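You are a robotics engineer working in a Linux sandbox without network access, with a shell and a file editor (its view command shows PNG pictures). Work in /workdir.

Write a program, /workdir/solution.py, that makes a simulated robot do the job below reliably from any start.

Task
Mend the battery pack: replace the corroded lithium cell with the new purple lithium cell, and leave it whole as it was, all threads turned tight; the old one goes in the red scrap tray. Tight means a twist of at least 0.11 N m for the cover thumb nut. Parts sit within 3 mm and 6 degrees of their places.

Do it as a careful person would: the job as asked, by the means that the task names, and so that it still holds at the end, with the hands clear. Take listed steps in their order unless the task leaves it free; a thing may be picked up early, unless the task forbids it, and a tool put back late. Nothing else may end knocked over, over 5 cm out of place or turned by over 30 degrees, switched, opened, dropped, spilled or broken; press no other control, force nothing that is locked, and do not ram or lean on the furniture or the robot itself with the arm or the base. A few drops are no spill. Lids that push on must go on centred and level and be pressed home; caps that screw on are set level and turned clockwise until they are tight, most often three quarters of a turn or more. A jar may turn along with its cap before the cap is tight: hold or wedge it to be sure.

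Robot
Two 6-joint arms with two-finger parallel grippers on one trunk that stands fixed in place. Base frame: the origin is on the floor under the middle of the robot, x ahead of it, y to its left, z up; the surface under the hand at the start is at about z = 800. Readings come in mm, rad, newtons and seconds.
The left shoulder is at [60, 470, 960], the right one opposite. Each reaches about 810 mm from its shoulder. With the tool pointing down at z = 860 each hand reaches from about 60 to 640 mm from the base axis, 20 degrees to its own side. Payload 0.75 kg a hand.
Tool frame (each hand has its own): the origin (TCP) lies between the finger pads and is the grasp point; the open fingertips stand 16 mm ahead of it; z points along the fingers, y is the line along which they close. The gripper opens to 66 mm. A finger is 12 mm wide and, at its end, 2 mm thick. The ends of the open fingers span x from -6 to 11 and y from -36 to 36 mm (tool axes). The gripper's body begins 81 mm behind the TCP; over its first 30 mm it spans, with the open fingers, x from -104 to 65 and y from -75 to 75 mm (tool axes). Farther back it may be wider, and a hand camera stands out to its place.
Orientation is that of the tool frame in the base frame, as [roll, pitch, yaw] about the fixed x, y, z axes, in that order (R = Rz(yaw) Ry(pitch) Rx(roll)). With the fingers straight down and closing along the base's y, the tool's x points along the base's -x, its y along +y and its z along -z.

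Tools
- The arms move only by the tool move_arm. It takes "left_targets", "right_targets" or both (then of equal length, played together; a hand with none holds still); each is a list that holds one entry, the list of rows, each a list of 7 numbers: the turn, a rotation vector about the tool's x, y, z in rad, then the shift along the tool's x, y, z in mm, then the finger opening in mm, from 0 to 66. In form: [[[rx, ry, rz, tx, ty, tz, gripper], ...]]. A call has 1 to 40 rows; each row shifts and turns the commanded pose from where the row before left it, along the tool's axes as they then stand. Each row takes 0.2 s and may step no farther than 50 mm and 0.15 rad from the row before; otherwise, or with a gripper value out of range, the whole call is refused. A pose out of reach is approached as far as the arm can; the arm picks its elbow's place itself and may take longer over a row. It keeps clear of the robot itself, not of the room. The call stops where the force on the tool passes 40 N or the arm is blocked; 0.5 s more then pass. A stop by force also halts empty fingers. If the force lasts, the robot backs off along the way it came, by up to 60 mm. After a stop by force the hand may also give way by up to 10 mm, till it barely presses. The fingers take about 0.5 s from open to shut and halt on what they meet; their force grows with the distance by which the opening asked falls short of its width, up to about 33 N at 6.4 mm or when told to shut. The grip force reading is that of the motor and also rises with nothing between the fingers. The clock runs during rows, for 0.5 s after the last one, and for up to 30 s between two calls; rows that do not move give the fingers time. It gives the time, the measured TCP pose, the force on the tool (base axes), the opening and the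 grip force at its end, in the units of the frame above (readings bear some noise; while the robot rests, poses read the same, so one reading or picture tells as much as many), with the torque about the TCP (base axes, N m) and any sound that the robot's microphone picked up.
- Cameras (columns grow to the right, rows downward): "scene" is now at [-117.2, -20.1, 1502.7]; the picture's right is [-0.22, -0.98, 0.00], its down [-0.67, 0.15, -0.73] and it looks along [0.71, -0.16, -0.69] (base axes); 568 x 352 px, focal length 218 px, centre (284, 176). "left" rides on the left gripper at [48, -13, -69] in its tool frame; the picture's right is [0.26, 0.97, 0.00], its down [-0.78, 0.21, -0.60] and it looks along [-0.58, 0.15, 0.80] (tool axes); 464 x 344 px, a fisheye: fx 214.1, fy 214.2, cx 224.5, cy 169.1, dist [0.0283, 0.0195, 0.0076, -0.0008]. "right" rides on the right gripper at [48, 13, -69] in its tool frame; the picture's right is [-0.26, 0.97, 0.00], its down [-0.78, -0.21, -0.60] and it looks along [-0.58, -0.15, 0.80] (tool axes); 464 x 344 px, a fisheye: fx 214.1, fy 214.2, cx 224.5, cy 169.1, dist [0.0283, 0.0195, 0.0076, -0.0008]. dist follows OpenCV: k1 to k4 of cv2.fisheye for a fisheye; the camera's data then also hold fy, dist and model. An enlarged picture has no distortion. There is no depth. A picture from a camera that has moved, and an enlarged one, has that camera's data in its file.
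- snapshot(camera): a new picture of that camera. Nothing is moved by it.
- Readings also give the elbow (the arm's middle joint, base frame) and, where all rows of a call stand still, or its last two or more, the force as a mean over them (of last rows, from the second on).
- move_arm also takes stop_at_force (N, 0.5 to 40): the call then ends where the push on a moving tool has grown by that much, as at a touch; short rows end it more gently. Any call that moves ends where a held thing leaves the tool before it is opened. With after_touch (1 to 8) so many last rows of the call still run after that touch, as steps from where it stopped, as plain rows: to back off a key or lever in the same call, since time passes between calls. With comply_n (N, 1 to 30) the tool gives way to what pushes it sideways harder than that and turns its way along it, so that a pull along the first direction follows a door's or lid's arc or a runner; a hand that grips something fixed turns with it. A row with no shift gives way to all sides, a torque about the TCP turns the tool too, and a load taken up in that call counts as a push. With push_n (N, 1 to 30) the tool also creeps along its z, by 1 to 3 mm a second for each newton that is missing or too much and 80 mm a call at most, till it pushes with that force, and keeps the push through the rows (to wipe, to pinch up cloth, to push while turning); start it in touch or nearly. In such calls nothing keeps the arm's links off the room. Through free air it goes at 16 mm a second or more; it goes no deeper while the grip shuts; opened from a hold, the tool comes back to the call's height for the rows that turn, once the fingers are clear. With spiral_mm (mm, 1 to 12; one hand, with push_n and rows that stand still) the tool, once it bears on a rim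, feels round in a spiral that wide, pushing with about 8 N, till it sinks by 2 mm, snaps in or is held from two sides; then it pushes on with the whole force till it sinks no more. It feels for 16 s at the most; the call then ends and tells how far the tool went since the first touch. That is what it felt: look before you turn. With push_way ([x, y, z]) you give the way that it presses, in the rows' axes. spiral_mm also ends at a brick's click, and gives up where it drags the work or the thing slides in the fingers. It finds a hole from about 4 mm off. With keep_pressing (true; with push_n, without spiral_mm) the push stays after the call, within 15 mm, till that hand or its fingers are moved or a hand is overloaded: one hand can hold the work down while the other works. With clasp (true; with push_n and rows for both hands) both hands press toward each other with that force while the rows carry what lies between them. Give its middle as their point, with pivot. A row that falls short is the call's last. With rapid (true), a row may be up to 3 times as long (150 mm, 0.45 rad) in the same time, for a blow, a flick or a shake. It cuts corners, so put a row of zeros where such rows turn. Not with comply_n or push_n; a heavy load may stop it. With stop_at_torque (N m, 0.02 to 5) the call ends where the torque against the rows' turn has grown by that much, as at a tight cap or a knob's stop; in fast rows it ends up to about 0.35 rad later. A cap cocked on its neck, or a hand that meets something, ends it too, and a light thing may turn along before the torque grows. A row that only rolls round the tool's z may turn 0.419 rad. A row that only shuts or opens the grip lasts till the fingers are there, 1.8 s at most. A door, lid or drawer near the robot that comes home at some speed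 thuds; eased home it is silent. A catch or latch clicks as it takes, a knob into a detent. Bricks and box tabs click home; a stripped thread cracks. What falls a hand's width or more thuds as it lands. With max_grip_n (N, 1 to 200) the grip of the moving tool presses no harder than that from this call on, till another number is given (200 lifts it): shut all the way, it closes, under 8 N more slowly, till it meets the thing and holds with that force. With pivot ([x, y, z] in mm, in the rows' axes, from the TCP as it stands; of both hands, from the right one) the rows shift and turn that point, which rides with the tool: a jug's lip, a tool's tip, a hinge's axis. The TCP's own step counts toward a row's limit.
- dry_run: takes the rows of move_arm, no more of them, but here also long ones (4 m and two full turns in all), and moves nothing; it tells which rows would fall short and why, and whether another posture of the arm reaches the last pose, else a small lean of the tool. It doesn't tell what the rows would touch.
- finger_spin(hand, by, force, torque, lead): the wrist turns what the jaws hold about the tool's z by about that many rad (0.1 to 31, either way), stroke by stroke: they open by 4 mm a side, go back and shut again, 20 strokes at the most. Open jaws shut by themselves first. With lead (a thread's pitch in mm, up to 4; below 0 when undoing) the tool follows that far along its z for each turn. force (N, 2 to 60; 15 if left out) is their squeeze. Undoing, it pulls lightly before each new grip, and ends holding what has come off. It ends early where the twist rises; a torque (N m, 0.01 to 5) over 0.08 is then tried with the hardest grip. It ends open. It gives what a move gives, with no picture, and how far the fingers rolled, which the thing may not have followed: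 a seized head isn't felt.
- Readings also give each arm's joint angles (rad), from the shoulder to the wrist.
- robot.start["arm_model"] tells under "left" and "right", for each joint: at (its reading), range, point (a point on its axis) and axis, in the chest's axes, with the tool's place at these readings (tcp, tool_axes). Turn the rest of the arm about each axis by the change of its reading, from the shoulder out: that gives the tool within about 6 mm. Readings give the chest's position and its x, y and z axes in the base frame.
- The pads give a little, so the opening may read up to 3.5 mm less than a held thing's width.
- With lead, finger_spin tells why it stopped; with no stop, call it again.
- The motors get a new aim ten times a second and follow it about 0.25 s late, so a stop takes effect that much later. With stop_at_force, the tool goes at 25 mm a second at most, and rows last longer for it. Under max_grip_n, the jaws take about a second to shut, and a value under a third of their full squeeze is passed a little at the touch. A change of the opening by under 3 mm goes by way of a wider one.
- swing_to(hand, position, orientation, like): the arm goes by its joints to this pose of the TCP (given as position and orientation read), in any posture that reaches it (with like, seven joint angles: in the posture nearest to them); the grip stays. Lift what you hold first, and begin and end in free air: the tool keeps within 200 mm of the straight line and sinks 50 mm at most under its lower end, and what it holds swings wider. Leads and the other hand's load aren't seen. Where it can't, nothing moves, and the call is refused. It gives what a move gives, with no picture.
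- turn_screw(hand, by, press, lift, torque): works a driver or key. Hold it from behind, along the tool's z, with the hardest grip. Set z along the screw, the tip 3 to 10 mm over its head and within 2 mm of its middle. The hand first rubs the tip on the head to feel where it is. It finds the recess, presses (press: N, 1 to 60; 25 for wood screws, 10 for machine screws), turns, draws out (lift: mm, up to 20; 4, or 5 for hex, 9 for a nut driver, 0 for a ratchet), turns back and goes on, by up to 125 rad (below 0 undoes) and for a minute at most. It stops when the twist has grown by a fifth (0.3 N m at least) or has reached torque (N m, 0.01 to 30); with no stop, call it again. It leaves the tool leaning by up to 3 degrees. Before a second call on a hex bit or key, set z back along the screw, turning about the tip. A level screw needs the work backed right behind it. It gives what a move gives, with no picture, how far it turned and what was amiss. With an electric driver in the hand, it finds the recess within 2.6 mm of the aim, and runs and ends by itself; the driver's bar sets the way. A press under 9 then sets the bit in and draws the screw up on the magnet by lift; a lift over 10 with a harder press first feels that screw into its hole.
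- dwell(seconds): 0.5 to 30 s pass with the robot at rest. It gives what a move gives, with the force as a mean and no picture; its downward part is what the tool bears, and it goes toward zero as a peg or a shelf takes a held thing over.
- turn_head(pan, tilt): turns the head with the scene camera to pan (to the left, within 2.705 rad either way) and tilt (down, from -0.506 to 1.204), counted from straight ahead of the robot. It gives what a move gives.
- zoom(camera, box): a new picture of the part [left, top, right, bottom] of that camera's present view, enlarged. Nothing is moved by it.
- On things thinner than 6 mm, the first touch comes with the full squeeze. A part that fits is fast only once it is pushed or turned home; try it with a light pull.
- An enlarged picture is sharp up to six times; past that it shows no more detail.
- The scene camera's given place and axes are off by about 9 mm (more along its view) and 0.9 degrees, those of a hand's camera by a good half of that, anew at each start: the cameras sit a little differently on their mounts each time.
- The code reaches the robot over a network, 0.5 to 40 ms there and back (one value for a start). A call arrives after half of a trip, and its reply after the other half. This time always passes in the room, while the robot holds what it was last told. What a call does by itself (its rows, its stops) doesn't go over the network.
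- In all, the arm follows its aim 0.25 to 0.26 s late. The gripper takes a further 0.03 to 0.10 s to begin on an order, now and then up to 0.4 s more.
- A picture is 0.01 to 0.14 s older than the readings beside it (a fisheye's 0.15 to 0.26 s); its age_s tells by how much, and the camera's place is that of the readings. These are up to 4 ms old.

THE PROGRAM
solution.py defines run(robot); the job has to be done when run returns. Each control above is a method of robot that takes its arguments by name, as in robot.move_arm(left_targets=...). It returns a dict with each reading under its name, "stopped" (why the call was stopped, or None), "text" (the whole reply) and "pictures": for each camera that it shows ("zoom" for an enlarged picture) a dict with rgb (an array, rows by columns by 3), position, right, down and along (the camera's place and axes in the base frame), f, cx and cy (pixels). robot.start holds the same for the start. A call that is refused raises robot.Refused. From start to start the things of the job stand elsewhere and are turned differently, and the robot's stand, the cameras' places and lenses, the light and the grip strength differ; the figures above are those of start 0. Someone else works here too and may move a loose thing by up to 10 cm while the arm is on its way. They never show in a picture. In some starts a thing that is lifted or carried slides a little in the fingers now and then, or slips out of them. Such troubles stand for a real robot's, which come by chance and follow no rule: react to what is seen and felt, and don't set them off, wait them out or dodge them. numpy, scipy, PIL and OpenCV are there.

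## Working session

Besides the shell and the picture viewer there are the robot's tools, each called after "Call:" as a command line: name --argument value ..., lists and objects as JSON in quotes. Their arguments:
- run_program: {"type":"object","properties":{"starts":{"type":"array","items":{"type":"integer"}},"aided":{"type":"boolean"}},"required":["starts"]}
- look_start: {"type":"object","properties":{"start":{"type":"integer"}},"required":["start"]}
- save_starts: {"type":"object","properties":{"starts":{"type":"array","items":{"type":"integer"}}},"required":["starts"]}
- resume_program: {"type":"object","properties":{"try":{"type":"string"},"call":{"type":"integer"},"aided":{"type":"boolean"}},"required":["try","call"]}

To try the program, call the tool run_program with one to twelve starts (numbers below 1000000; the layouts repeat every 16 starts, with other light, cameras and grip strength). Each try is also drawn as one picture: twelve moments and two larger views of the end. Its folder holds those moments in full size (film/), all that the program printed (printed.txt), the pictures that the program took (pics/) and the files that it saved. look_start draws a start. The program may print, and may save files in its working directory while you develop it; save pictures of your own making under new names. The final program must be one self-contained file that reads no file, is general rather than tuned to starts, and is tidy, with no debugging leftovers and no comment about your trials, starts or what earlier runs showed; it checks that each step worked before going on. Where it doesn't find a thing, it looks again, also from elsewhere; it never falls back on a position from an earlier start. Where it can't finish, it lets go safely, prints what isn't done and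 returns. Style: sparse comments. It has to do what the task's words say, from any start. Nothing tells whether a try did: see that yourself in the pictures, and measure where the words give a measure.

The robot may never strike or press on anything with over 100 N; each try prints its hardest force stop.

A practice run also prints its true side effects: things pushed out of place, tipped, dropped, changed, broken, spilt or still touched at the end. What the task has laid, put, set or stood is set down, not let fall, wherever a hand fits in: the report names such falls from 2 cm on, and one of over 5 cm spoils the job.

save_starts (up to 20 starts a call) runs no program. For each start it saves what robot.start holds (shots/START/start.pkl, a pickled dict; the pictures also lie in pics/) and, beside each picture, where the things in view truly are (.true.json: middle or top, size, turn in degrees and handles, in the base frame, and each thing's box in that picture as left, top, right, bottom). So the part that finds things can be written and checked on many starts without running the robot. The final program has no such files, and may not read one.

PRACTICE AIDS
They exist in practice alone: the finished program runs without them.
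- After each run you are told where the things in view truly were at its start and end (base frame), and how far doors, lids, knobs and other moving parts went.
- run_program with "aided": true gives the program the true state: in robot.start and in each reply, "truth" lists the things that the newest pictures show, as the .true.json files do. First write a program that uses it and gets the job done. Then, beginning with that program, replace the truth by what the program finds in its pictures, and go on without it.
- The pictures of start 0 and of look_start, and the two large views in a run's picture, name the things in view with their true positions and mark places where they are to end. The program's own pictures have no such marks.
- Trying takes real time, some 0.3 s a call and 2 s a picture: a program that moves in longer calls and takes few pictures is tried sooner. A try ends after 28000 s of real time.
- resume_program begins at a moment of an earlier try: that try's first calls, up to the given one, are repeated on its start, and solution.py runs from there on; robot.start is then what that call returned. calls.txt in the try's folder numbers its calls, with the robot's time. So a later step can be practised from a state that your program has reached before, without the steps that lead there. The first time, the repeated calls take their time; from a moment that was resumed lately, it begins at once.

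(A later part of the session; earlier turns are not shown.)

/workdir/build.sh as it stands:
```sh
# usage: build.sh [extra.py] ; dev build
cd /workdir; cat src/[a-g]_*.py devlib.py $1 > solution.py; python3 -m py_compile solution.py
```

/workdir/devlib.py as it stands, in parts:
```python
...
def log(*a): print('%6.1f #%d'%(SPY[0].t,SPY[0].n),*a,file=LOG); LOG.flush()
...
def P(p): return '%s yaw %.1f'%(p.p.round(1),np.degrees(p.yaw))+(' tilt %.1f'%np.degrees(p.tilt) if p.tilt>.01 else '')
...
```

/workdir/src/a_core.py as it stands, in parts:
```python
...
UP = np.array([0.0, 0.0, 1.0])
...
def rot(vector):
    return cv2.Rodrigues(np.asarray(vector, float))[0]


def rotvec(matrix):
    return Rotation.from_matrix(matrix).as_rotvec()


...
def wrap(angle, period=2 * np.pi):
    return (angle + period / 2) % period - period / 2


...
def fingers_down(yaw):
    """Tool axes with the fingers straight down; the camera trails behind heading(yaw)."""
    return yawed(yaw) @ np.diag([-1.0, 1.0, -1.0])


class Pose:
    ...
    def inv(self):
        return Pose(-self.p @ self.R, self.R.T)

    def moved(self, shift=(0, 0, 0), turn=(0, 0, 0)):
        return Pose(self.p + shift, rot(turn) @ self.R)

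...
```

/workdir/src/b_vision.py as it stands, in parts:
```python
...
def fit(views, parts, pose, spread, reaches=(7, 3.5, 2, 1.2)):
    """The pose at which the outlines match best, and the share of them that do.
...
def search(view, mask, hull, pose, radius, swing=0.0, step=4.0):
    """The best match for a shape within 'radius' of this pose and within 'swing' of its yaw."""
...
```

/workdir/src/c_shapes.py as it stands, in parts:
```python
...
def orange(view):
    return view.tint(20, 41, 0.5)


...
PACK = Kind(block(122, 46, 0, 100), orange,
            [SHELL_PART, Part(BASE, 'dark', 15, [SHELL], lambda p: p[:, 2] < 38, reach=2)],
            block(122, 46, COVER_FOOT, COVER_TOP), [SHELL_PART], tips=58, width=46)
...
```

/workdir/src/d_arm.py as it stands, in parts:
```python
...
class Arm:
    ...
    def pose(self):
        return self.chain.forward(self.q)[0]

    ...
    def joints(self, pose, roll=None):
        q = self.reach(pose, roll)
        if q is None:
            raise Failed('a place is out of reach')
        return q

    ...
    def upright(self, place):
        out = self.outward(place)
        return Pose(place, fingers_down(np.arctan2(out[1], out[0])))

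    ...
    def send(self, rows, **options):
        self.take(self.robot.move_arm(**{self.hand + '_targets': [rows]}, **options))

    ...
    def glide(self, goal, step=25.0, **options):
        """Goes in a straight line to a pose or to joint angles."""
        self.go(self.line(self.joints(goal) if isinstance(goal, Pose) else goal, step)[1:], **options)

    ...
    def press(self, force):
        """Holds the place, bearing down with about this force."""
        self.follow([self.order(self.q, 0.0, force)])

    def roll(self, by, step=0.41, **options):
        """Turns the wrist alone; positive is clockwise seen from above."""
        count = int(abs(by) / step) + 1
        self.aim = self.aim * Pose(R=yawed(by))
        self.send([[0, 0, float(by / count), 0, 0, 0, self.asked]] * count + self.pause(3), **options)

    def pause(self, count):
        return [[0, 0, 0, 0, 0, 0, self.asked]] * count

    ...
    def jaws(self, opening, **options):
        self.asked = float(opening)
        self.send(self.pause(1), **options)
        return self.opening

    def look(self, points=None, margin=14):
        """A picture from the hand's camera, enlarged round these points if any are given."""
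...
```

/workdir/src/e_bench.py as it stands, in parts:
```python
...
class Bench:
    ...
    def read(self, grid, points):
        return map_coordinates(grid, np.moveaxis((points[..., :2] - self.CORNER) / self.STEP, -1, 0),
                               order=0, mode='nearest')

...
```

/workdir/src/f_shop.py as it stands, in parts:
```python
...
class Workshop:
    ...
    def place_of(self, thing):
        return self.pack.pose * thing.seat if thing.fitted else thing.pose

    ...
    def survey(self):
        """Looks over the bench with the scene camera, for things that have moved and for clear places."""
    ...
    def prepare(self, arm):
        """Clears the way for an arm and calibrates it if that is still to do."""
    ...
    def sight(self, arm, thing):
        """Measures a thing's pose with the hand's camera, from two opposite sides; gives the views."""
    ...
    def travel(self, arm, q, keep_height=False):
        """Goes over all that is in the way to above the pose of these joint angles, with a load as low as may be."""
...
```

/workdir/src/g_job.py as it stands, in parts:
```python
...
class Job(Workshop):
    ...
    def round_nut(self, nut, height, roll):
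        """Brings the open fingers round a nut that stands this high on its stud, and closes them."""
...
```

```bash
cd /workdir/runs/025_start28; grep -v "shows\|survey" log.txt | cut -c8-400
```

```text
#46 sight left the pack [298.8 160.5 798.6] yaw 83.5 share [0.88 0.88 0.88] moved [ 0.09  0.63 -0.26]
#50    watch share 0.99 [-0.34  0.44  0.03] -0.0
#56    centre [-0.21 -0.25  0.04]
#64 rest roll 0.797 lag 0.006 T 0.030 [0.05 0.04 0.02 0.01] F 24.3 z 904.6 op 16.8 case -95.0 rel [-1, 0]
#64 [{'name': 'cover thumb nut', 'centre': [326.0, 209.0, 894.0], 'size': [18.0, 18.0, 11.0], 'yaw': -96.0, 'tilt': 0, 'foot_top_z': [889.0, 900.0]}, {'name': 'cover thumb nut', 'centre': [318.0, 115.0, 894.0], 'size': [18.0, 18.0, 11.0], 'yaw': -95.0, 'tilt': 0, 'foot_top_z': [889.0, 900.0]}]
#70 undo roll 0.880 lag -0.012 T -0.068 [-0.1  -0.09 -0.04 -0.04] F 27.5 z 904.5 op 16.8 case -95.0 rel [4, 0]
#76 undo roll 0.990 lag -0.002 T 0.045 [0.02 0.07 0.05 0.04] F 24.6 z 904.5 op 16.5 case -95.0 rel [7, 0]
#82 undo roll 1.082 lag -0.011 T -0.052 [-0.05 -0.07 -0.06 -0.03] F 31.2 z 904.5 op 16.0 case -95.0 rel [9, 0]
#88 undo roll 1.181 lag -0.015 T -0.090 [-0.09 -0.09 -0.08 -0.1 ] F 30.6 z 904.2 op 15.8 case -95.0 rel [10, 0]
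#94 undo roll 1.273 lag -0.023 T -0.120 [-0.16 -0.11 -0.11 -0.1 ] F 29.5 z 904.3 op 15.5 case -95.0 rel [13, 0]
#100 undo roll 1.364 lag -0.032 T -0.213 [-0.23 -0.22 -0.2  -0.2 ] F 29.3 z 904.1 op 15.5 case -95.0 rel [15, 0]
#106 undo roll 1.463 lag -0.036 T -0.208 [-0.24 -0.2  -0.19 -0.2 ] F 29.4 z 904.1 op 15.5 case -95.0 rel [19, 0]
#112 undo roll 1.567 lag -0.030 T -0.210 [-0.22 -0.24 -0.21 -0.17] F 24.6 z 904.4 op 15.5 case -95.0 rel [23, 0]
#118 undo roll 1.666 lag -0.033 T -0.170 [-0.17 -0.18 -0.14 -0.19] F 29.6 z 904.4 op 15.5 case -95.0 rel [28, 0]
#124 undo roll 1.773 lag -0.026 T -0.120 [-0.11 -0.13 -0.1  -0.14] F 27.5 z 904.5 op 15.5 case -95.0 rel [34, 0]
#130 do roll 1.728 lag 0.028 T 0.282 [0.33 0.29 0.26 0.25] F 30.3 z 904.5 op 15.8 case -95.0 rel [32, 0]
#136 do roll 1.625 lag 0.027 T 0.237 [0.26 0.26 0.18 0.25] F 28.0 z 904.3 op 15.8 case -95.0 rel [29, 0]
#142 do roll 1.528 lag 0.032 T 0.343 [0.38 0.36 0.32 0.31] F 31.1 z 904.3 op 15.8 case -95.0 rel [26, 0]
#148 do roll 1.419 lag 0.024 T 0.245 [0.27 0.24 0.25 0.22] F 32.4 z 904.3 op 15.8 case -95.0 rel [21, 0]
#154 do roll 1.314 lag 0.021 T 0.215 [0.22 0.2  0.23 0.21] F 31.1 z 904.3 op 15.8 case -96.0 rel [17, 0]
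#160 do roll 1.207 lag 0.013 T 0.138 [0.17 0.12 0.13 0.13] F 32.3 z 904.3 op 15.8 case -96.0 rel [10, 0]
#166 do roll 1.106 lag 0.013 T 0.120 [0.13 0.14 0.11 0.1 ] F 30.4 z 904.3 op 15.8 case -96.0 rel [4, 0]
#172 do roll 1.008 lag 0.015 T 0.165 [0.17 0.16 0.19 0.14] F 28.5 z 904.3 op 15.8 case -96.0 rel [-1, 0]
#178 do roll 0.912 lag 0.019 T 0.168 [0.21 0.16 0.14 0.16] F 30.1 z 904.4 op 15.8 case -96.0 rel [-7, 0]
#184 do roll 0.816 lag 0.026 T 0.227 [0.21 0.25 0.25 0.2 ] F 30.1 z 904.4 op 15.8 case -96.0 rel [-12, 0]
#190 do roll 0.721 lag 0.030 T 0.292 [0.31 0.29 0.29 0.28] F 29.6 z 904.4 op 15.8 case -96.0 rel [-17, 0]
#196 do roll 0.619 lag 0.032 T 0.232 [0.26 0.21 0.24 0.22] F 30.4 z 904.2 op 15.8 case -96.0 rel [-23, 0]
#202 do roll 0.507 lag 0.017 T 0.150 [0.18 0.13 0.13 0.16] F 27.9 z 904.2 op 15.8 case -96.0 rel [-29, 0]
#208 do roll 0.405 lag 0.015 T 0.150 [0.13 0.15 0.16 0.16] F 29.0 z 904.1 op 15.8 case -96.0 rel [-35, 0]
#214 do roll 0.306 lag 0.016 T 0.175 [0.2  0.14 0.18 0.18] F 29.9 z 904.2 op 15.8 case -97.0 rel [-40, 0]
#220 do roll 0.206 lag 0.017 T 0.157 [0.21 0.12 0.12 0.18] F 29.5 z 904.2 op 15.8 case -97.0 rel [-46, 0]
#226 do roll 0.109 lag 0.019 T 0.188 [0.22 0.18 0.19 0.16] F 30.7 z 904.2 op 15.8 case -97.0 rel [-51, 0]
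#232 do roll 0.011 lag 0.021 T 0.180 [0.19 0.19 0.16 0.18] F 32.4 z 904.0 op 15.8 case -97.0 rel [-57, 0]
#238 do roll -0.088 lag 0.022 T 0.205 [0.23 0.2  0.19 0.2 ] F 31.9 z 904.0 op 15.8 case -97.0 rel [-62, 0]
#244 do roll -0.188 lag 0.024 T 0.215 [0.24 0.2  0.2  0.22] F 28.6 z 904.0 op 15.8 case -97.0 rel [-68, 0]
#250 do roll -0.286 lag 0.026 T 0.265 [0.31 0.27 0.27 0.21] F 30.3 z 904.0 op 15.5 case -98.0 rel [-73, 0]
#256 do roll -0.380 lag 0.031 T 0.260 [0.26 0.29 0.24 0.25] F 29.5 z 904.2 op 15.5 case -102.0 rel [-74, 1]
#262 do roll -0.480 lag 0.030 T 0.290 [0.3  0.32 0.28 0.26] F 30.1 z 904.2 op 15.5 case -105.0 rel [-77, 0]
#268 do roll -0.576 lag 0.035 T 0.297 [0.32 0.31 0.28 0.28] F 29.2 z 904.2 op 15.5 case -109.0 rel [-78, 1]
#274 do roll -0.683 lag 0.029 T 0.283 [0.33 0.26 0.28 0.26] F 27.9 z 904.3 op 15.5 case -113.0 rel [-80, 0]
#280 do roll -0.783 lag 0.029 T 0.247 [0.27 0.3  0.2  0.22] F 32.4 z 904.3 op 15.5 case -115.0 rel [-84, 0]
#286 undo roll -0.683 lag -0.023 T -0.207 [-0.22 -0.24 -0.22 -0.15] F 32.2 z 904.2 op 15.8 case -115.0 rel [-81, 0]
#292 undo roll -0.533 lag -0.023 T -0.245 [-0.25 -0.23 -0.28 -0.22] F 31.2 z 904.2 op 15.8 case -115.0 rel [-73, 0]
#298 undo roll -0.368 lag -0.009 T -0.117 [-0.14 -0.13 -0.1  -0.1 ] F 29.2 z 904.2 op 15.5 case -115.0 rel [-64, 0]
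#304 undo roll -0.217 lag -0.009 T -0.098 [-0.12 -0.1  -0.09 -0.08] F 28.3 z 904.1 op 15.5 case -115.0 rel [-55, 0]
#310 undo roll -0.065 lag -0.007 T -0.090 [-0.11 -0.1  -0.07 -0.08] F 28.4 z 904.2 op 15.5 case -115.0 rel [-47, 1]
#316 undo roll 0.085 lag -0.006 T -0.110 [-0.13 -0.1  -0.11 -0.1 ] F 27.3 z 904.4 op 15.5 case -114.0 rel [-39, 0]
#322 undo roll 0.225 lag -0.015 T -0.138 [-0.14 -0.14 -0.15 -0.12] F 32.1 z 904.4 op 15.5 case -114.0 rel [-31, 0]
#328 undo roll 0.367 lag -0.025 T -0.230 [-0.24 -0.24 -0.21 -0.23] F 27.4 z 904.4 op 15.5 case -114.0 rel [-25, 0]
#334 undo roll 0.518 lag -0.022 T -0.145 [-0.14 -0.14 -0.16 -0.14] F 33.4 z 904.4 op 15.5 case -114.0 rel [-17, 0]
#340 undo roll 0.676 lag -0.016 T -0.095 [-0.09 -0.08 -0.12 -0.09] F 30.1 z 904.3 op 15.5 case -114.0 rel [-8, 0]
#346 undo roll 0.828 lag -0.016 T -0.077 [-0.11 -0.06 -0.06 -0.08] F 27.4 z 904.4 op 15.8 case -114.0 rel [1, 0]
#352 undo roll 0.960 lag -0.032 T -0.240 [-0.25 -0.24 -0.25 -0.22] F 31.4 z 904.3 op 15.5 case -114.0 rel [8, 0]
#358 undo roll 1.129 lag -0.014 T -0.128 [-0.14 -0.11 -0.12 -0.14] F 28.1 z 904.3 op 15.5 case -114.0 rel [18, 0]
#364 undo roll 1.278 lag -0.016 T -0.060 [-0.09 -0.07 -0.03 -0.05] F 30.8 z 904.4 op 15.5 case -114.0 rel [26, 0]
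#370 undo roll 1.433 lag -0.011 T -0.040 [-0.07 -0.03 -0.05 -0.01] F 30.8 z 904.4 op 15.5 case -114.0 rel [35, 0]
#376 undo roll 1.586 lag -0.008 T -0.022 [-0.05 -0.03  0.02 -0.03] F 31.4 z 904.4 op 15.5 case -114.0 rel [44, 0]
#376 END [('tery case', [308.0, 167.0, 849.0], -114.0, 0), ('hium cell', [413.0, 71.0, 832.0], 27.0, 0), ('ery cover', [308.0, 167.0, 865.0], -114.0, 0), ('thumb nut', [327.0, 210.0, 894.0], -70.0, 0), ('thumb nut', [289.0, 124.0, 894.0], -114.0, 0)]
```

```bash
cd /workdir; cat > /tmp/x.py <<'EOF'
RESUME=('020_start28',1)
def main(job,k):
    arm=job.arm; r=job.robot; nut=job.nuts[0]
    job.survey(); job.sight(arm,job.pack)
    def note(tag):
        T=[arm.torque[2]];F=[arm.force[2]]
        for _ in range(2): arm.send(arm.pause(1)); T.append(arm.torque[2]); F.append(arm.force[2])
        r.zoom(camera='scene',box=job.frame)
        c=[t for t in r.truth if t['name']=='battery case'][0]
        n=sorted([t for t in r.truth if 'thumb' in t['name']],key=lambda t:-t['centre'][1])
        lag=rotvec(arm.reading.R.T@arm.aim.R)[2]
        log(tag,'roll %.2f lagT %.3f T %.3f'%(arm.read[5],lag*8.5,np.mean(T)),'F %.1f z %.1f op %.1f'%(np.mean(F),arm.pose.p[2],arm.opening),'case',c['yaw'],'rel',round(wrap(n[0]['yaw']-c['yaw'],360)))
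    job.round_nut(nut,3,0.0); note('grip')
    arm.press(12); note('rest')
    for i in range(12): arm.roll(-0.2); note('undo')
    arm.press(0); arm.jaws(28); job.round_nut(nut,3,2.6); note('grip'); arm.press(12)
    for i in range(22): arm.roll(0.2); note('do')
    arm.press(0); arm.jaws(28); job.sight(arm,job.pack); job.round_nut(nut,3,1.0); note('grip'); arm.press(18)
    for i in range(10): arm.roll(0.15); note('do')
    for i in range(14): arm.roll(-0.25); note('undo')
EOF
sh build.sh /tmp/x.py
```

```text
(no output)
```

Call:
resume_program --try "020_start28" --call 36 --aided true

```text
start 28: the program ran to its end; ended at 259 s after 297 calls; force stops 0; side effects: pack cover is still touched; pack nut is still touched; picture: runs/026_start28/film.png
truly, at the start (base frame, mm): battery case middle [322.0, 161.0, 849.0], turned -95.0 degrees; purple lithium cell middle [413.0, 71.0, 832.0], turned 27.0 degrees; orange battery cover middle [322.0, 161.0, 865.0], turned -95.0 degrees; cover thumb nut middle [326.0, 208.0, 894.0], turned -95.0 degrees; cover thumb nut middle [318.0, 114.0, 894.0], turned -95.0 degrees; red scrap tray top [319.0, -94.0, 804.0], turned 25.0 degrees; red scrap tray middle [319.0, -94.0, 812.0], turned 25.0 degrees; parts scale tare button middle [524.0, 75.0, 819.0], slid to -0.0 (shut 0.0, open 2.0); steel parts dish middle [570.0, -100.0, 821.0], turned -90.0 degrees; purple spare board middle [495.0, 295.0, 804.0], turned -113.0 degrees; silver rechargeable cell middle [540.0, 330.0, 807.0], turned 169.0 degrees; circuit board with a cold joint middle [550.0, 470.0, 806.0], turned -84.0 degrees; wing nut middle [508.0, 535.0, 807.0], turned -50.0 degrees; blue rechargeable cell middle [570.0, 330.0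, 807.0], turned 174.0 degrees; large washer middle [503.0, 575.0, 801.0], turned -10.0 degrees; parts scale middle [610.0, 130.0, 809.0], turned -90.0 degrees
truly, at the end (base frame, mm): battery case middle [299.0, 175.0, 849.0], turned -123.0 degrees; purple lithium cell middle [413.0, 71.0, 832.0], turned 27.0 degrees; orange battery cover middle [299.0, 175.0, 865.0], turned -123.0 degrees; cover thumb nut middle [325.0, 215.0, 895.0], turned -81.0 degrees; cover thumb nut middle [274.0, 136.0, 894.0], turned -123.0 degrees; red scrap tray top [319.0, -94.0, 804.0], turned 25.0 degrees; purple spare board middle [495.0, 295.0, 804.0], turned -113.0 degrees; parts scale tare button middle [524.0, 75.0, 819.0], slid to -0.0 (shut 0.0, open 2.0); silver rechargeable cell middle [540.0, 330.0, 807.0], turned 169.0 degrees; pliers middle [581.0, 229.0, 807.0], turned 2.0 degrees; blue rechargeable cell middle [570.0, 330.0, 807.0], turned 174.0 degrees; parts scale middle [610.0, 130.0, 809.0], turned -90.0 degrees; green rechargeable cell middle [600.0, 330.0, 807.0], turned 180.0 degrees; red scrap tray middle [319.0, -94.0, 812.0], turned 25.0 degrees; flux pen middle [604.0, 387.0, 807.0], turned -97.0 degrees; circuit board with a cold joint middle [550.0, 470.0, 806.0], turned -84.0 degrees
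truly, parts that move: parts scale tare button slides from 0 (shut) to 2 (open) mm: -0 at the start, -0 to -0 on the way, -0 at the end
```

```bash
cd /workdir/runs/026_start28; grep -v "shows\|survey" log.txt | cut -c13-200
```

```text
ight left the pack [298.4 160.3 798.6] yaw 83.5 share [0.88 0.88 0.88] moved [-0.23  0.46 -0.31]
  watch share 1.00 [0.32 0.41 0.04] -0.1
  centre [0.32 0.32 0.36]
rip roll 0.01 lagT 0.013 T 0.007 F 0.3 z 908.4 op 16.8 case -96.0 rel 0
est roll 0.01 lagT 0.049 T 0.037 F 18.3 z 908.0 op 16.8 case -96.0 rel 0
ndo roll 0.20 lagT -0.052 T -0.027 F 16.8 z 908.0 op 16.8 case -96.0 rel 11
ndo roll 0.40 lagT -0.026 T -0.023 F 17.5 z 908.0 op 16.8 case -96.0 rel 23
ndo roll 0.60 lagT -0.008 T 0.000 F 16.9 z 908.0 op 16.8 case -96.0 rel 34
ndo roll 0.80 lagT -0.044 T -0.027 F 17.6 z 907.9 op 16.8 case -96.0 rel 45
ndo roll 0.99 lagT -0.069 T -0.037 F 17.6 z 908.0 op 16.8 case -96.0 rel 56
ndo roll 1.19 lagT -0.079 T -0.027 F 17.2 z 908.0 op 16.8 case -96.0 rel 68
ndo roll 1.40 lagT -0.046 T -0.013 F 17.0 z 908.0 op 16.8 case -96.0 rel 79
ndo roll 1.60 lagT -0.039 T 0.003 F 17.4 z 908.0 op 16.8 case -96.0 rel 91
ndo roll 1.79 lagT -0.066 T -0.030 F 17.8 z 908.0 op 16.8 case -96.0 rel 102
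undo roll 2.00 lagT -0.033 T -0.010 F 18.4 z 908.0 op 16.8 case -96.0 rel 113
undo roll 2.20 lagT -0.041 T -0.043 F 15.4 z 908.0 op 16.8 case -96.0 rel 125
undo roll 2.39 lagT -0.074 T -0.020 F 14.8 z 908.0 op 16.8 case -96.0 rel 136
   watch share 0.83 [-1.68  1.21  0.06] -0.9
   centre [0.28 0.36 0.04]
grip roll 2.61 lagT 0.005 T 0.003 F -0.0 z 909.0 op 15.8 case -95.0 rel 134
do roll 2.42 lagT 0.116 T 0.063 F 14.8 z 908.5 op 15.8 case -95.0 rel 123
do roll 2.21 lagT 0.081 T 0.053 F 13.2 z 908.4 op 15.8 case -95.0 rel 111
do roll 2.02 lagT 0.115 T 0.070 F 15.2 z 908.4 op 15.8 case -95.0 rel 99
do roll 1.82 lagT 0.098 T 0.067 F 16.2 z 908.2 op 15.8 case -95.0 rel 88
do roll 1.61 lagT 0.049 T 0.030 F 15.4 z 908.2 op 15.8 case -95.0 rel 76
do roll 1.41 lagT 0.092 T 0.047 F 14.6 z 908.1 op 15.8 case -95.0 rel 64
do roll 1.21 lagT 0.051 T 0.057 F 12.5 z 908.1 op 15.8 case -95.0 rel 53
do roll 1.01 lagT 0.036 T 0.070 F 15.7 z 908.0 op 15.8 case -95.0 rel 41
do roll 0.81 lagT 0.070 T 0.050 F 13.8 z 907.9 op 15.8 case -95.0 rel 30
do roll 0.62 lagT 0.113 T 0.070 F 14.2 z 907.7 op 15.8 case -95.0 rel 18
do roll 0.41 lagT 0.078 T 0.037 F 14.3 z 907.6 op 15.8 case -95.0 rel 7
do roll 0.21 lagT 0.069 T 0.080 F 15.8 z 907.6 op 15.8 case -95.0 rel -5
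do roll 0.02 lagT 0.110 T 0.117 F 14.6 z 907.7 op 15.8 case -95.0 rel -16
do roll -0.18 lagT 0.109 T 0.113 F 14.8 z 907.6 op 15.8 case -97.0 rel -25
do roll -0.37 lagT 0.167 T 0.197 F 16.3 z 907.6 op 15.8 case -98.0 rel -34
do roll -0.59 lagT 0.080 T 0.153 F 14.5 z 907.2 op 16.0 case -102.0 rel -41
do roll -0.78 lagT 0.147 T 0.197 F 16.5 z 906.9 op 16.0 case -108.0 rel -45
do roll -0.97 lagT 0.248 T 0.287 F 15.7 z 906.9 op 16.0 case -117.0 rel -46
do roll -1.17 lagT 0.240 T 0.267 F 16.8 z 906.3 op 16.5 case -123.0 rel -47
do roll -1.38 lagT 0.182 T 0.197 F 12.2 z 905.2 op 16.8 case -123.0 rel -48
do roll -1.59 lagT 0.073 T 0.097 F 12.8 z 904.8 op 16.8 case -123.0 rel -53
do roll -1.79 lagT 0.108 T 0.107 F 10.7 z 904.7 op 16.8 case -123.0 rel -64
sight left the pack [277.3 173.6 798.7] yaw 55.8 share [0.06 0.04 0.87] moved [-19.79  11.73   0.03]
   watch share 1.00 [-0.35  0.44  0.03] 0.1
   centre [ 0.23  0.36 -0.13]
grip roll 1.00 lagT -0.016 T 0.033 F 0.4 z 908.8 op 15.8 case -123.0 rel -65
do roll 0.88 lagT 0.228 T 0.243 F 23.6 z 905.0 op 16.0 case -123.0 rel -65
do roll 0.71 lagT 0.107 T 0.113 F 21.2 z 904.6 op 16.2 case -123.0 rel -73
do roll 0.56 lagT 0.081 T 0.077 F 23.2 z 904.5 op 16.2 case -123.0 rel -82
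do roll 0.41 lagT 0.089 T 0.097 F 22.3 z 904.4 op 16.2 case -123.0 rel -90
do roll 0.26 lagT 0.131 T 0.167 F 20.1 z 904.5 op 16.2 case -123.0 rel -99
do roll 0.12 lagT 0.165 T 0.180 F 23.0 z 904.3 op 16.2 case -123.0 rel -107
do roll -0.03 lagT 0.189 T 0.143 F 19.2 z 904.4 op 16.2 case -123.0 rel -116
do roll -0.19 lagT 0.127 T 0.137 F 21.1 z 904.3 op 16.2 case -124.0 rel -124
do roll -0.33 lagT 0.169 T 0.167 F 22.4 z 904.3 op 16.2 case -124.0 rel -132
do roll -0.49 lagT 0.152 T 0.187 F 23.4 z 904.3 op 16.2 case -124.0 rel -141
undo roll -0.26 lagT -0.102 T -0.103 F 23.2 z 904.2 op 15.8 case -124.0 rel -136
undo roll -0.01 lagT -0.075 T -0.090 F 20.6 z 904.3 op 15.5 case -124.0 rel -124
undo roll 0.23 lagT -0.134 T -0.063 F 24.2 z 904.5 op 15.8 case -124.0 rel -113
undo roll 0.49 lagT -0.031 T -0.033 F 25.1 z 904.4 op 15.8 case -124.0 rel -98
undo roll 0.73 lagT -0.183 T -0.170 F 24.7 z 904.5 op 15.8 case -124.0 rel -85
undo roll 0.99 lagT -0.088 T -0.023 F 24.5 z 904.3 op 15.8 case -124.0 rel -71
undo roll 1.24 lagT -0.088 T -0.037 F 24.1 z 904.4 op 15.8 case -124.0 rel -57
undo roll 1.49 lagT -0.107 T -0.063 F 20.9 z 904.3 op 15.8 case -124.0 rel -43
undo roll 1.74 lagT -0.083 T -0.003 F 23.1 z 904.3 op 15.8 case -124.0 rel -28
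undo roll 1.99 lagT -0.100 T 0.003 F 22.8 z 904.3 op 15.8 case -124.0 rel -14
undo roll 2.24 lagT -0.075 T 0.010 F 20.7 z 904.4 op 15.8 case -123.0 rel -1
undo roll 2.49 lagT -0.066 T -0.017 F 19.0 z 904.6 op 15.8 case -123.0 rel 14
undo roll 2.74 lagT -0.082 T -0.047 F 19.0 z 904.6 op 15.8 case -123.0 rel 28
undo roll 2.98 lagT -0.131 T -0.087 F 17.9 z 904.5 op 15.8 case -123.0 rel 42
END [('tery case', [299.0, 175.0, 849.0], -123.0, 0), ('hium cell', [413.0, 71.0, 832.0], 27.0, 0), ('ery cover', [299.0, 175.0, 865.0], -123.0, 0), ('thumb nut', [325.0, 215.0, 895.0], -8
```

```bash
cd /workdir; cat > /tmp/x.py <<'EOF'
RESUME=('020_start28',1)
def main(job,k):
    arm=job.arm; r=job.robot; nut=job.nuts[0]; o=job.arms[1]
    job.survey(); job.prepare(o); job.sight(o,job.pack)
    tool=job.pack.pose*Pose([-48,0,28],fingers_down(np.pi)@rot([0,0.0,0]))
    best=None
    for lean in (0.7,-0.7):
        t=job.pack.pose*Pose([-48,0,28],fingers_down(np.pi)@rot([0,lean,0]))
        if (job.pack.pose.inv()(t([0,0,-100])))[0]<-60: best=t
    log('x axis',job.pack.pose.R.T@best.R[:,0],o.joints(best))
    o.asked=66.
    back=best*Pose([0,0,-60])
    job.travel(o,o.joints(back.moved(UP*60)),True); o.glide(back,10); o.glide(best,6); o.press(0); log('hold',o.jaws(0),o.pose.p-best.p)
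    def note(tag):
        T=[arm.torque[2]];F=[arm.force[2]]
        for _ in range(2): arm.send(arm.pause(1)); T.append(arm.torque[2]); F.append(arm.force[2])
        r.zoom(camera='scene',box=job.frame)
        c=[t for t in r.truth if t['name']=='battery case'][0]
        n=sorted([t for t in r.truth if 'thumb' in t['name']],key=lambda t:-t['centre'][1])
        lag=rotvec(arm.reading.R.T@arm.aim.R)[2]
        log(tag,'roll %.2f lagT %.3f T %.3f'%(arm.read[5],lag*8.5,np.mean(T)),'F %.1f z %.1f op %.1f'%(np.mean(F),arm.pose.p[2],arm.opening),'case',c['yaw'],'rel',round(wrap(n[0]['yaw']-c['yaw'],360)),n[0]['centre'][1])
    goal=arm.joints(arm.upright(job.place_of(nut)(UP*120)),0.5); job.travel(arm,goal,True)
    v=arm.look(job.pack.pose(PACK.body)); p,s=search(v,orange(v),PACK.hull,job.pack.pose,20,0.1); job.pack.pose,s=fit([v],PACK.held,p,[4,4,.05,5e-4,5e-4,.08]); log('pack',s,P(job.pack.pose))
    job.watch_pack=lambda n: True
    job.round_nut(nut,1.5,0.8); note('grip')
    for i in range(8): arm.roll(-0.03); note('undo')
    for i in range(3): arm.roll(-0.2); note('undo')
    for i in range(30):
        arm.roll(0.12); note('do')
        if arm.torque[2]>0.4: break
    for i in range(14): arm.roll(-0.12); note('undo')
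EOF
sh build.sh /tmp/x.py
```

```text
(no output)
```

Call:
resume_program --try "020_start28" --call 36 --aided true

```text
start 28: the program ran to its end; ended at 264 s after 277 calls; force stops 0; side effects: pack case is still touched; pack nut is still touched; picture: runs/027_start28/film.png
truly, at the start (base frame, mm): battery case middle [322.0, 161.0, 849.0], turned -95.0 degrees; purple lithium cell middle [413.0, 71.0, 832.0], turned 27.0 degrees; orange battery cover middle [322.0, 161.0, 865.0], turned -95.0 degrees; cover thumb nut middle [326.0, 208.0, 894.0], turned -95.0 degrees; cover thumb nut middle [318.0, 114.0, 894.0], turned -95.0 degrees; red scrap tray top [319.0, -94.0, 804.0], turned 25.0 degrees; red scrap tray middle [319.0, -94.0, 812.0], turned 25.0 degrees; parts scale tare button middle [524.0, 75.0, 819.0], slid to -0.0 (shut 0.0, open 2.0); steel parts dish middle [570.0, -100.0, 821.0], turned -90.0 degrees; purple spare board middle [495.0, 295.0, 804.0], turned -113.0 degrees; silver rechargeable cell middle [540.0, 330.0, 807.0], turned 169.0 degrees; circuit board with a cold joint middle [550.0, 470.0, 806.0], turned -84.0 degrees; wing nut middle [508.0, 535.0, 807.0], turned -50.0 degrees; blue rechargeable cell middle [570.0, 330.0, 807.0], turned 174.0 degrees; large washer middle [503.0, 575.0, 801.0], turned -10.0 degrees; parts scale middle [610.0, 130.0, 809.0], turned -90.0 degrees
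truly, at the end (base frame, mm): battery case middle [325.0, 157.0, 849.0], turned -97.0 degrees; purple lithium cell middle [413.0, 71.0, 832.0], turned 27.0 degrees; orange battery cover middle [325.0, 157.0, 866.0], turned -97.0 degrees; cover thumb nut middle [330.0, 204.0, 895.0], turned -87.0 degrees; cover thumb nut middle [319.0, 110.0, 895.0], turned -97.0 degrees; red scrap tray top [319.0, -94.0, 804.0], turned 25.0 degrees; red scrap tray middle [319.0, -94.0, 812.0], turned 25.0 degrees; parts scale tare button middle [524.0, 75.0, 819.0], slid to -0.0 (shut 0.0, open 2.0); purple spare board middle [495.0, 295.0, 804.0], turned -113.0 degrees; silver rechargeable cell middle [540.0, 330.0, 807.0], turned 169.0 degrees; pliers middle [581.0, 229.0, 807.0], turned 2.0 degrees; blue rechargeable cell middle [570.0, 330.0, 807.0], turned 174.0 degrees; parts scale middle [610.0, 130.0, 809.0], turned -90.0 degrees; green rechargeable cell middle [600.0, 330.0, 807.0], turned 180.0 degrees; steel parts dish middle [570.0, -100.0, 821.0], turned -90.0 degrees; flux pen middle [604.0, 387.0, 807.0], turned -97.0 degrees
truly, parts that move: parts scale tare button slides from 0 (shut) to 2 (open) mm: -0 at the start, -0 to -0 on the way, -0 at the end; top drawer unit drawer slides from 0 (shut) to 455 (open) mm: 0 at the start, 0 to 0 on the way, 0 at the end
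```

```bash
cd /workdir/runs/027_start28; grep -v "shows\|survey" log.txt | cut -c12-200
```

```text
calibrated right [299.1 -86.2 798.6] yaw 24.4 [ 0.35  0.33 -0.08 -2.34 -1.6   1.32] [-2.55  4.74  4.22] [  32.85 -457.66  960.  ] share 0.79
sight right the pack [304.7 167.9 797. ] yaw 84.6 share [0.92 0.92 0.92] moved [ 6.06  8.1  -1.91]
x axis [ 0.76 -0.    0.64] [1.06 0.8  1.29 0.6  0.48 2.26]
hold 45.5 [-2.05 -0.63  1.6 ]
pack 0.8714285714285714 [297.9 160.1 797. ] yaw 82.5
   centre [-0.26  0.27  0.35]
grip roll 0.80 lagT -0.048 T 0.017 F -0.2 z 905.6 op 16.8 case -96.0 rel 0 207.0
undo roll 0.82 lagT -0.065 T -0.040 F -0.6 z 905.7 op 16.8 case -96.0 rel 1 207.0
 undo roll 0.85 lagT -0.064 T -0.023 F 0.1 z 905.7 op 16.8 case -96.0 rel 3 207.0
 undo roll 0.88 lagT -0.064 T -0.037 F -0.0 z 905.7 op 16.8 case -96.0 rel 5 207.0
 undo roll 0.91 lagT -0.055 T -0.033 F 0.1 z 905.7 op 16.8 case -96.0 rel 6 207.0
 undo roll 0.94 lagT -0.055 T -0.010 F 0.1 z 905.7 op 16.8 case -96.0 rel 8 207.0
 undo roll 0.98 lagT -0.064 T -0.053 F -0.3 z 905.7 op 16.8 case -96.0 rel 10 207.0
 undo roll 1.00 lagT -0.064 T -0.040 F -0.6 z 905.7 op 16.8 case -96.0 rel 11 207.0
 undo roll 1.04 lagT -0.039 T -0.023 F -0.1 z 905.6 op 16.8 case -96.0 rel 13 207.0
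 undo roll 1.24 lagT -0.049 T -0.027 F -0.1 z 905.7 op 16.8 case -96.0 rel 25 207.0
 undo roll 1.44 lagT -0.042 T -0.007 F -0.1 z 905.8 op 16.8 case -96.0 rel 36 207.0
 undo roll 1.63 lagT -0.102 T -0.070 F -0.0 z 905.9 op 16.8 case -96.0 rel 47 207.0
 do roll 1.53 lagT 0.076 T 0.077 F -0.3 z 905.9 op 16.8 case -96.0 rel 41 207.0
 do roll 1.41 lagT 0.069 T 0.067 F -0.4 z 905.8 op 16.8 case -96.0 rel 34 207.0
 do roll 1.29 lagT 0.086 T 0.027 F 0.4 z 905.8 op 16.8 case -96.0 rel 28 207.0
 do roll 1.17 lagT 0.028 T -0.017 F 0.5 z 905.8 op 16.8 case -96.0 rel 20 207.0
 do roll 1.05 lagT 0.063 T 0.067 F 0.1 z 905.8 op 16.8 case -96.0 rel 14 207.0
 do roll 0.92 lagT 0.004 T 0.003 F 0.5 z 905.8 op 16.8 case -96.0 rel 6 207.0
 do roll 0.81 lagT 0.063 T 0.073 F 0.1 z 905.8 op 16.8 case -96.0 rel 0 207.0
 do roll 0.69 lagT 0.055 T 0.083 F -0.3 z 905.6 op 16.8 case -96.0 rel -7 207.0
 do roll 0.58 lagT 0.115 T 0.110 F -0.5 z 905.6 op 16.8 case -96.0 rel -14 207.0
 do roll 0.45 lagT 0.081 T 0.110 F 0.6 z 905.6 op 16.8 case -96.0 rel -21 207.0
 do roll 0.33 lagT 0.072 T 0.097 F -0.1 z 905.7 op 16.8 case -96.0 rel -27 207.0
 do roll 0.22 lagT 0.148 T 0.190 F -0.0 z 905.8 op 16.8 case -96.0 rel -34 207.0
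 do roll 0.10 lagT 0.173 T 0.180 F 0.4 z 905.9 op 16.8 case -96.0 rel -37 207.0
 do roll -0.02 lagT 0.139 T 0.150 F 0.0 z 905.8 op 16.8 case -97.0 rel -37 207.0
 do roll -0.15 lagT 0.087 T 0.130 F -0.3 z 905.7 op 16.5 case -96.0 rel -38 207.0
 do roll -0.28 lagT 0.010 T 0.050 F 0.2 z 905.8 op 15.8 case -96.0 rel -38 207.0
 do roll -0.38 lagT 0.136 T 0.183 F 0.0 z 905.8 op 15.5 case -96.0 rel -39 207.0
 do roll -0.50 lagT 0.178 T 0.220 F -0.0 z 905.8 op 15.8 case -97.0 rel -40 207.0
 do roll -0.62 lagT 0.202 T 0.253 F -0.3 z 905.9 op 16.0 case -97.0 rel -44 207.0
 do roll -0.74 lagT 0.244 T 0.223 F 0.5 z 905.7 op 16.0 case -97.0 rel -45 206.0
 do roll -0.86 lagT 0.226 T 0.203 F -0.2 z 905.9 op 16.0 case -96.0 rel -47 206.0
 do roll -0.98 lagT 0.268 T 0.300 F -0.1 z 906.0 op 16.0 case -96.0 rel -53 206.0
 do roll -1.09 lagT 0.310 T 0.363 F 0.1 z 906.0 op 16.0 case -96.0 rel -59 207.0
 do roll -1.21 lagT 0.285 T 0.337 F -0.5 z 906.1 op 16.0 case -97.0 rel -64 207.0
 do roll -1.34 lagT 0.192 T 0.207 F -0.0 z 906.2 op 15.2 case -96.0 rel -67 207.0
 do roll -1.47 lagT 0.209 T 0.147 F -0.2 z 906.0 op 14.8 case -96.0 rel -68 207.0
 do roll -1.58 lagT 0.235 T 0.217 F 0.6 z 906.0 op 14.2 case -96.0 rel -68 207.0
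 do roll -1.69 lagT 0.364 T 0.360 F 0.2 z 906.0 op 14.5 case -96.0 rel -72 207.0
 do roll -1.80 lagT 0.441 T 0.383 F 0.5 z 906.1 op 14.5 case -96.0 rel -77 208.0
 do roll -1.92 lagT 0.400 T 0.387 F -0.8 z 906.5 op 14.5 case -96.0 rel -80 208.0
 undo roll -1.86 lagT -0.213 T -0.263 F 0.0 z 906.3 op 14.5 case -95.0 rel -79 206.0
 undo roll -1.76 lagT -0.299 T -0.373 F 0.1 z 906.4 op 14.5 case -95.0 rel -73 206.0
 undo roll -1.63 lagT -0.241 T -0.330 F 0.1 z 906.5 op 14.5 case -95.0 rel -66 206.0
 undo roll -1.50 lagT -0.191 T -0.290 F -0.2 z 906.6 op 14.5 case -95.0 rel -60 206.0
 undo roll -1.38 lagT -0.158 T -0.233 F -0.1 z 906.6 op 14.5 case -96.0 rel -52 205.0
 undo roll -1.25 lagT -0.083 T -0.167 F -0.2 z 906.5 op 14.5 case -96.0 rel -45 205.0
 undo roll -1.14 lagT -0.125 T -0.190 F -0.2 z 906.6 op 14.5 case -96.0 rel -39 205.0
 undo roll -1.01 lagT -0.015 T -0.093 F 0.7 z 906.6 op 14.5 case -96.0 rel -31 204.0
 undo roll -0.89 lagT -0.049 T -0.057 F 0.1 z 906.6 op 14.5 case -96.0 rel -25 204.0
 undo roll -0.76 lagT -0.015 T -0.043 F 0.2 z 906.6 op 14.5 case -96.0 rel -18 204.0
 undo roll -0.64 lagT -0.022 T -0.060 F 1.8 z 906.4 op 14.5 case -96.0 rel -11 204.0
 undo roll -0.52 lagT -0.030 T -0.040 F 0.7 z 906.4 op 14.5 case -96.0 rel -5 204.0
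 undo roll -0.41 lagT -0.054 T -0.040 F 0.8 z 906.2 op 14.5 case -97.0 rel 3 204.0
 undo roll -0.29 lagT -0.070 T -0.037 F 0.8 z 906.2 op 14.5 case -97.0 rel 10 204.0
 END [('tery case', [325.0, 157.0, 849.0], -97.0, 0), ('hium cell', [413.0, 71.0, 832.0], 27.0, 0), ('ery cover', [325.0, 157.0, 866.0], -97.0, 0), ('thumb nut', [330.0, 204.0, 895.0], -87.
```

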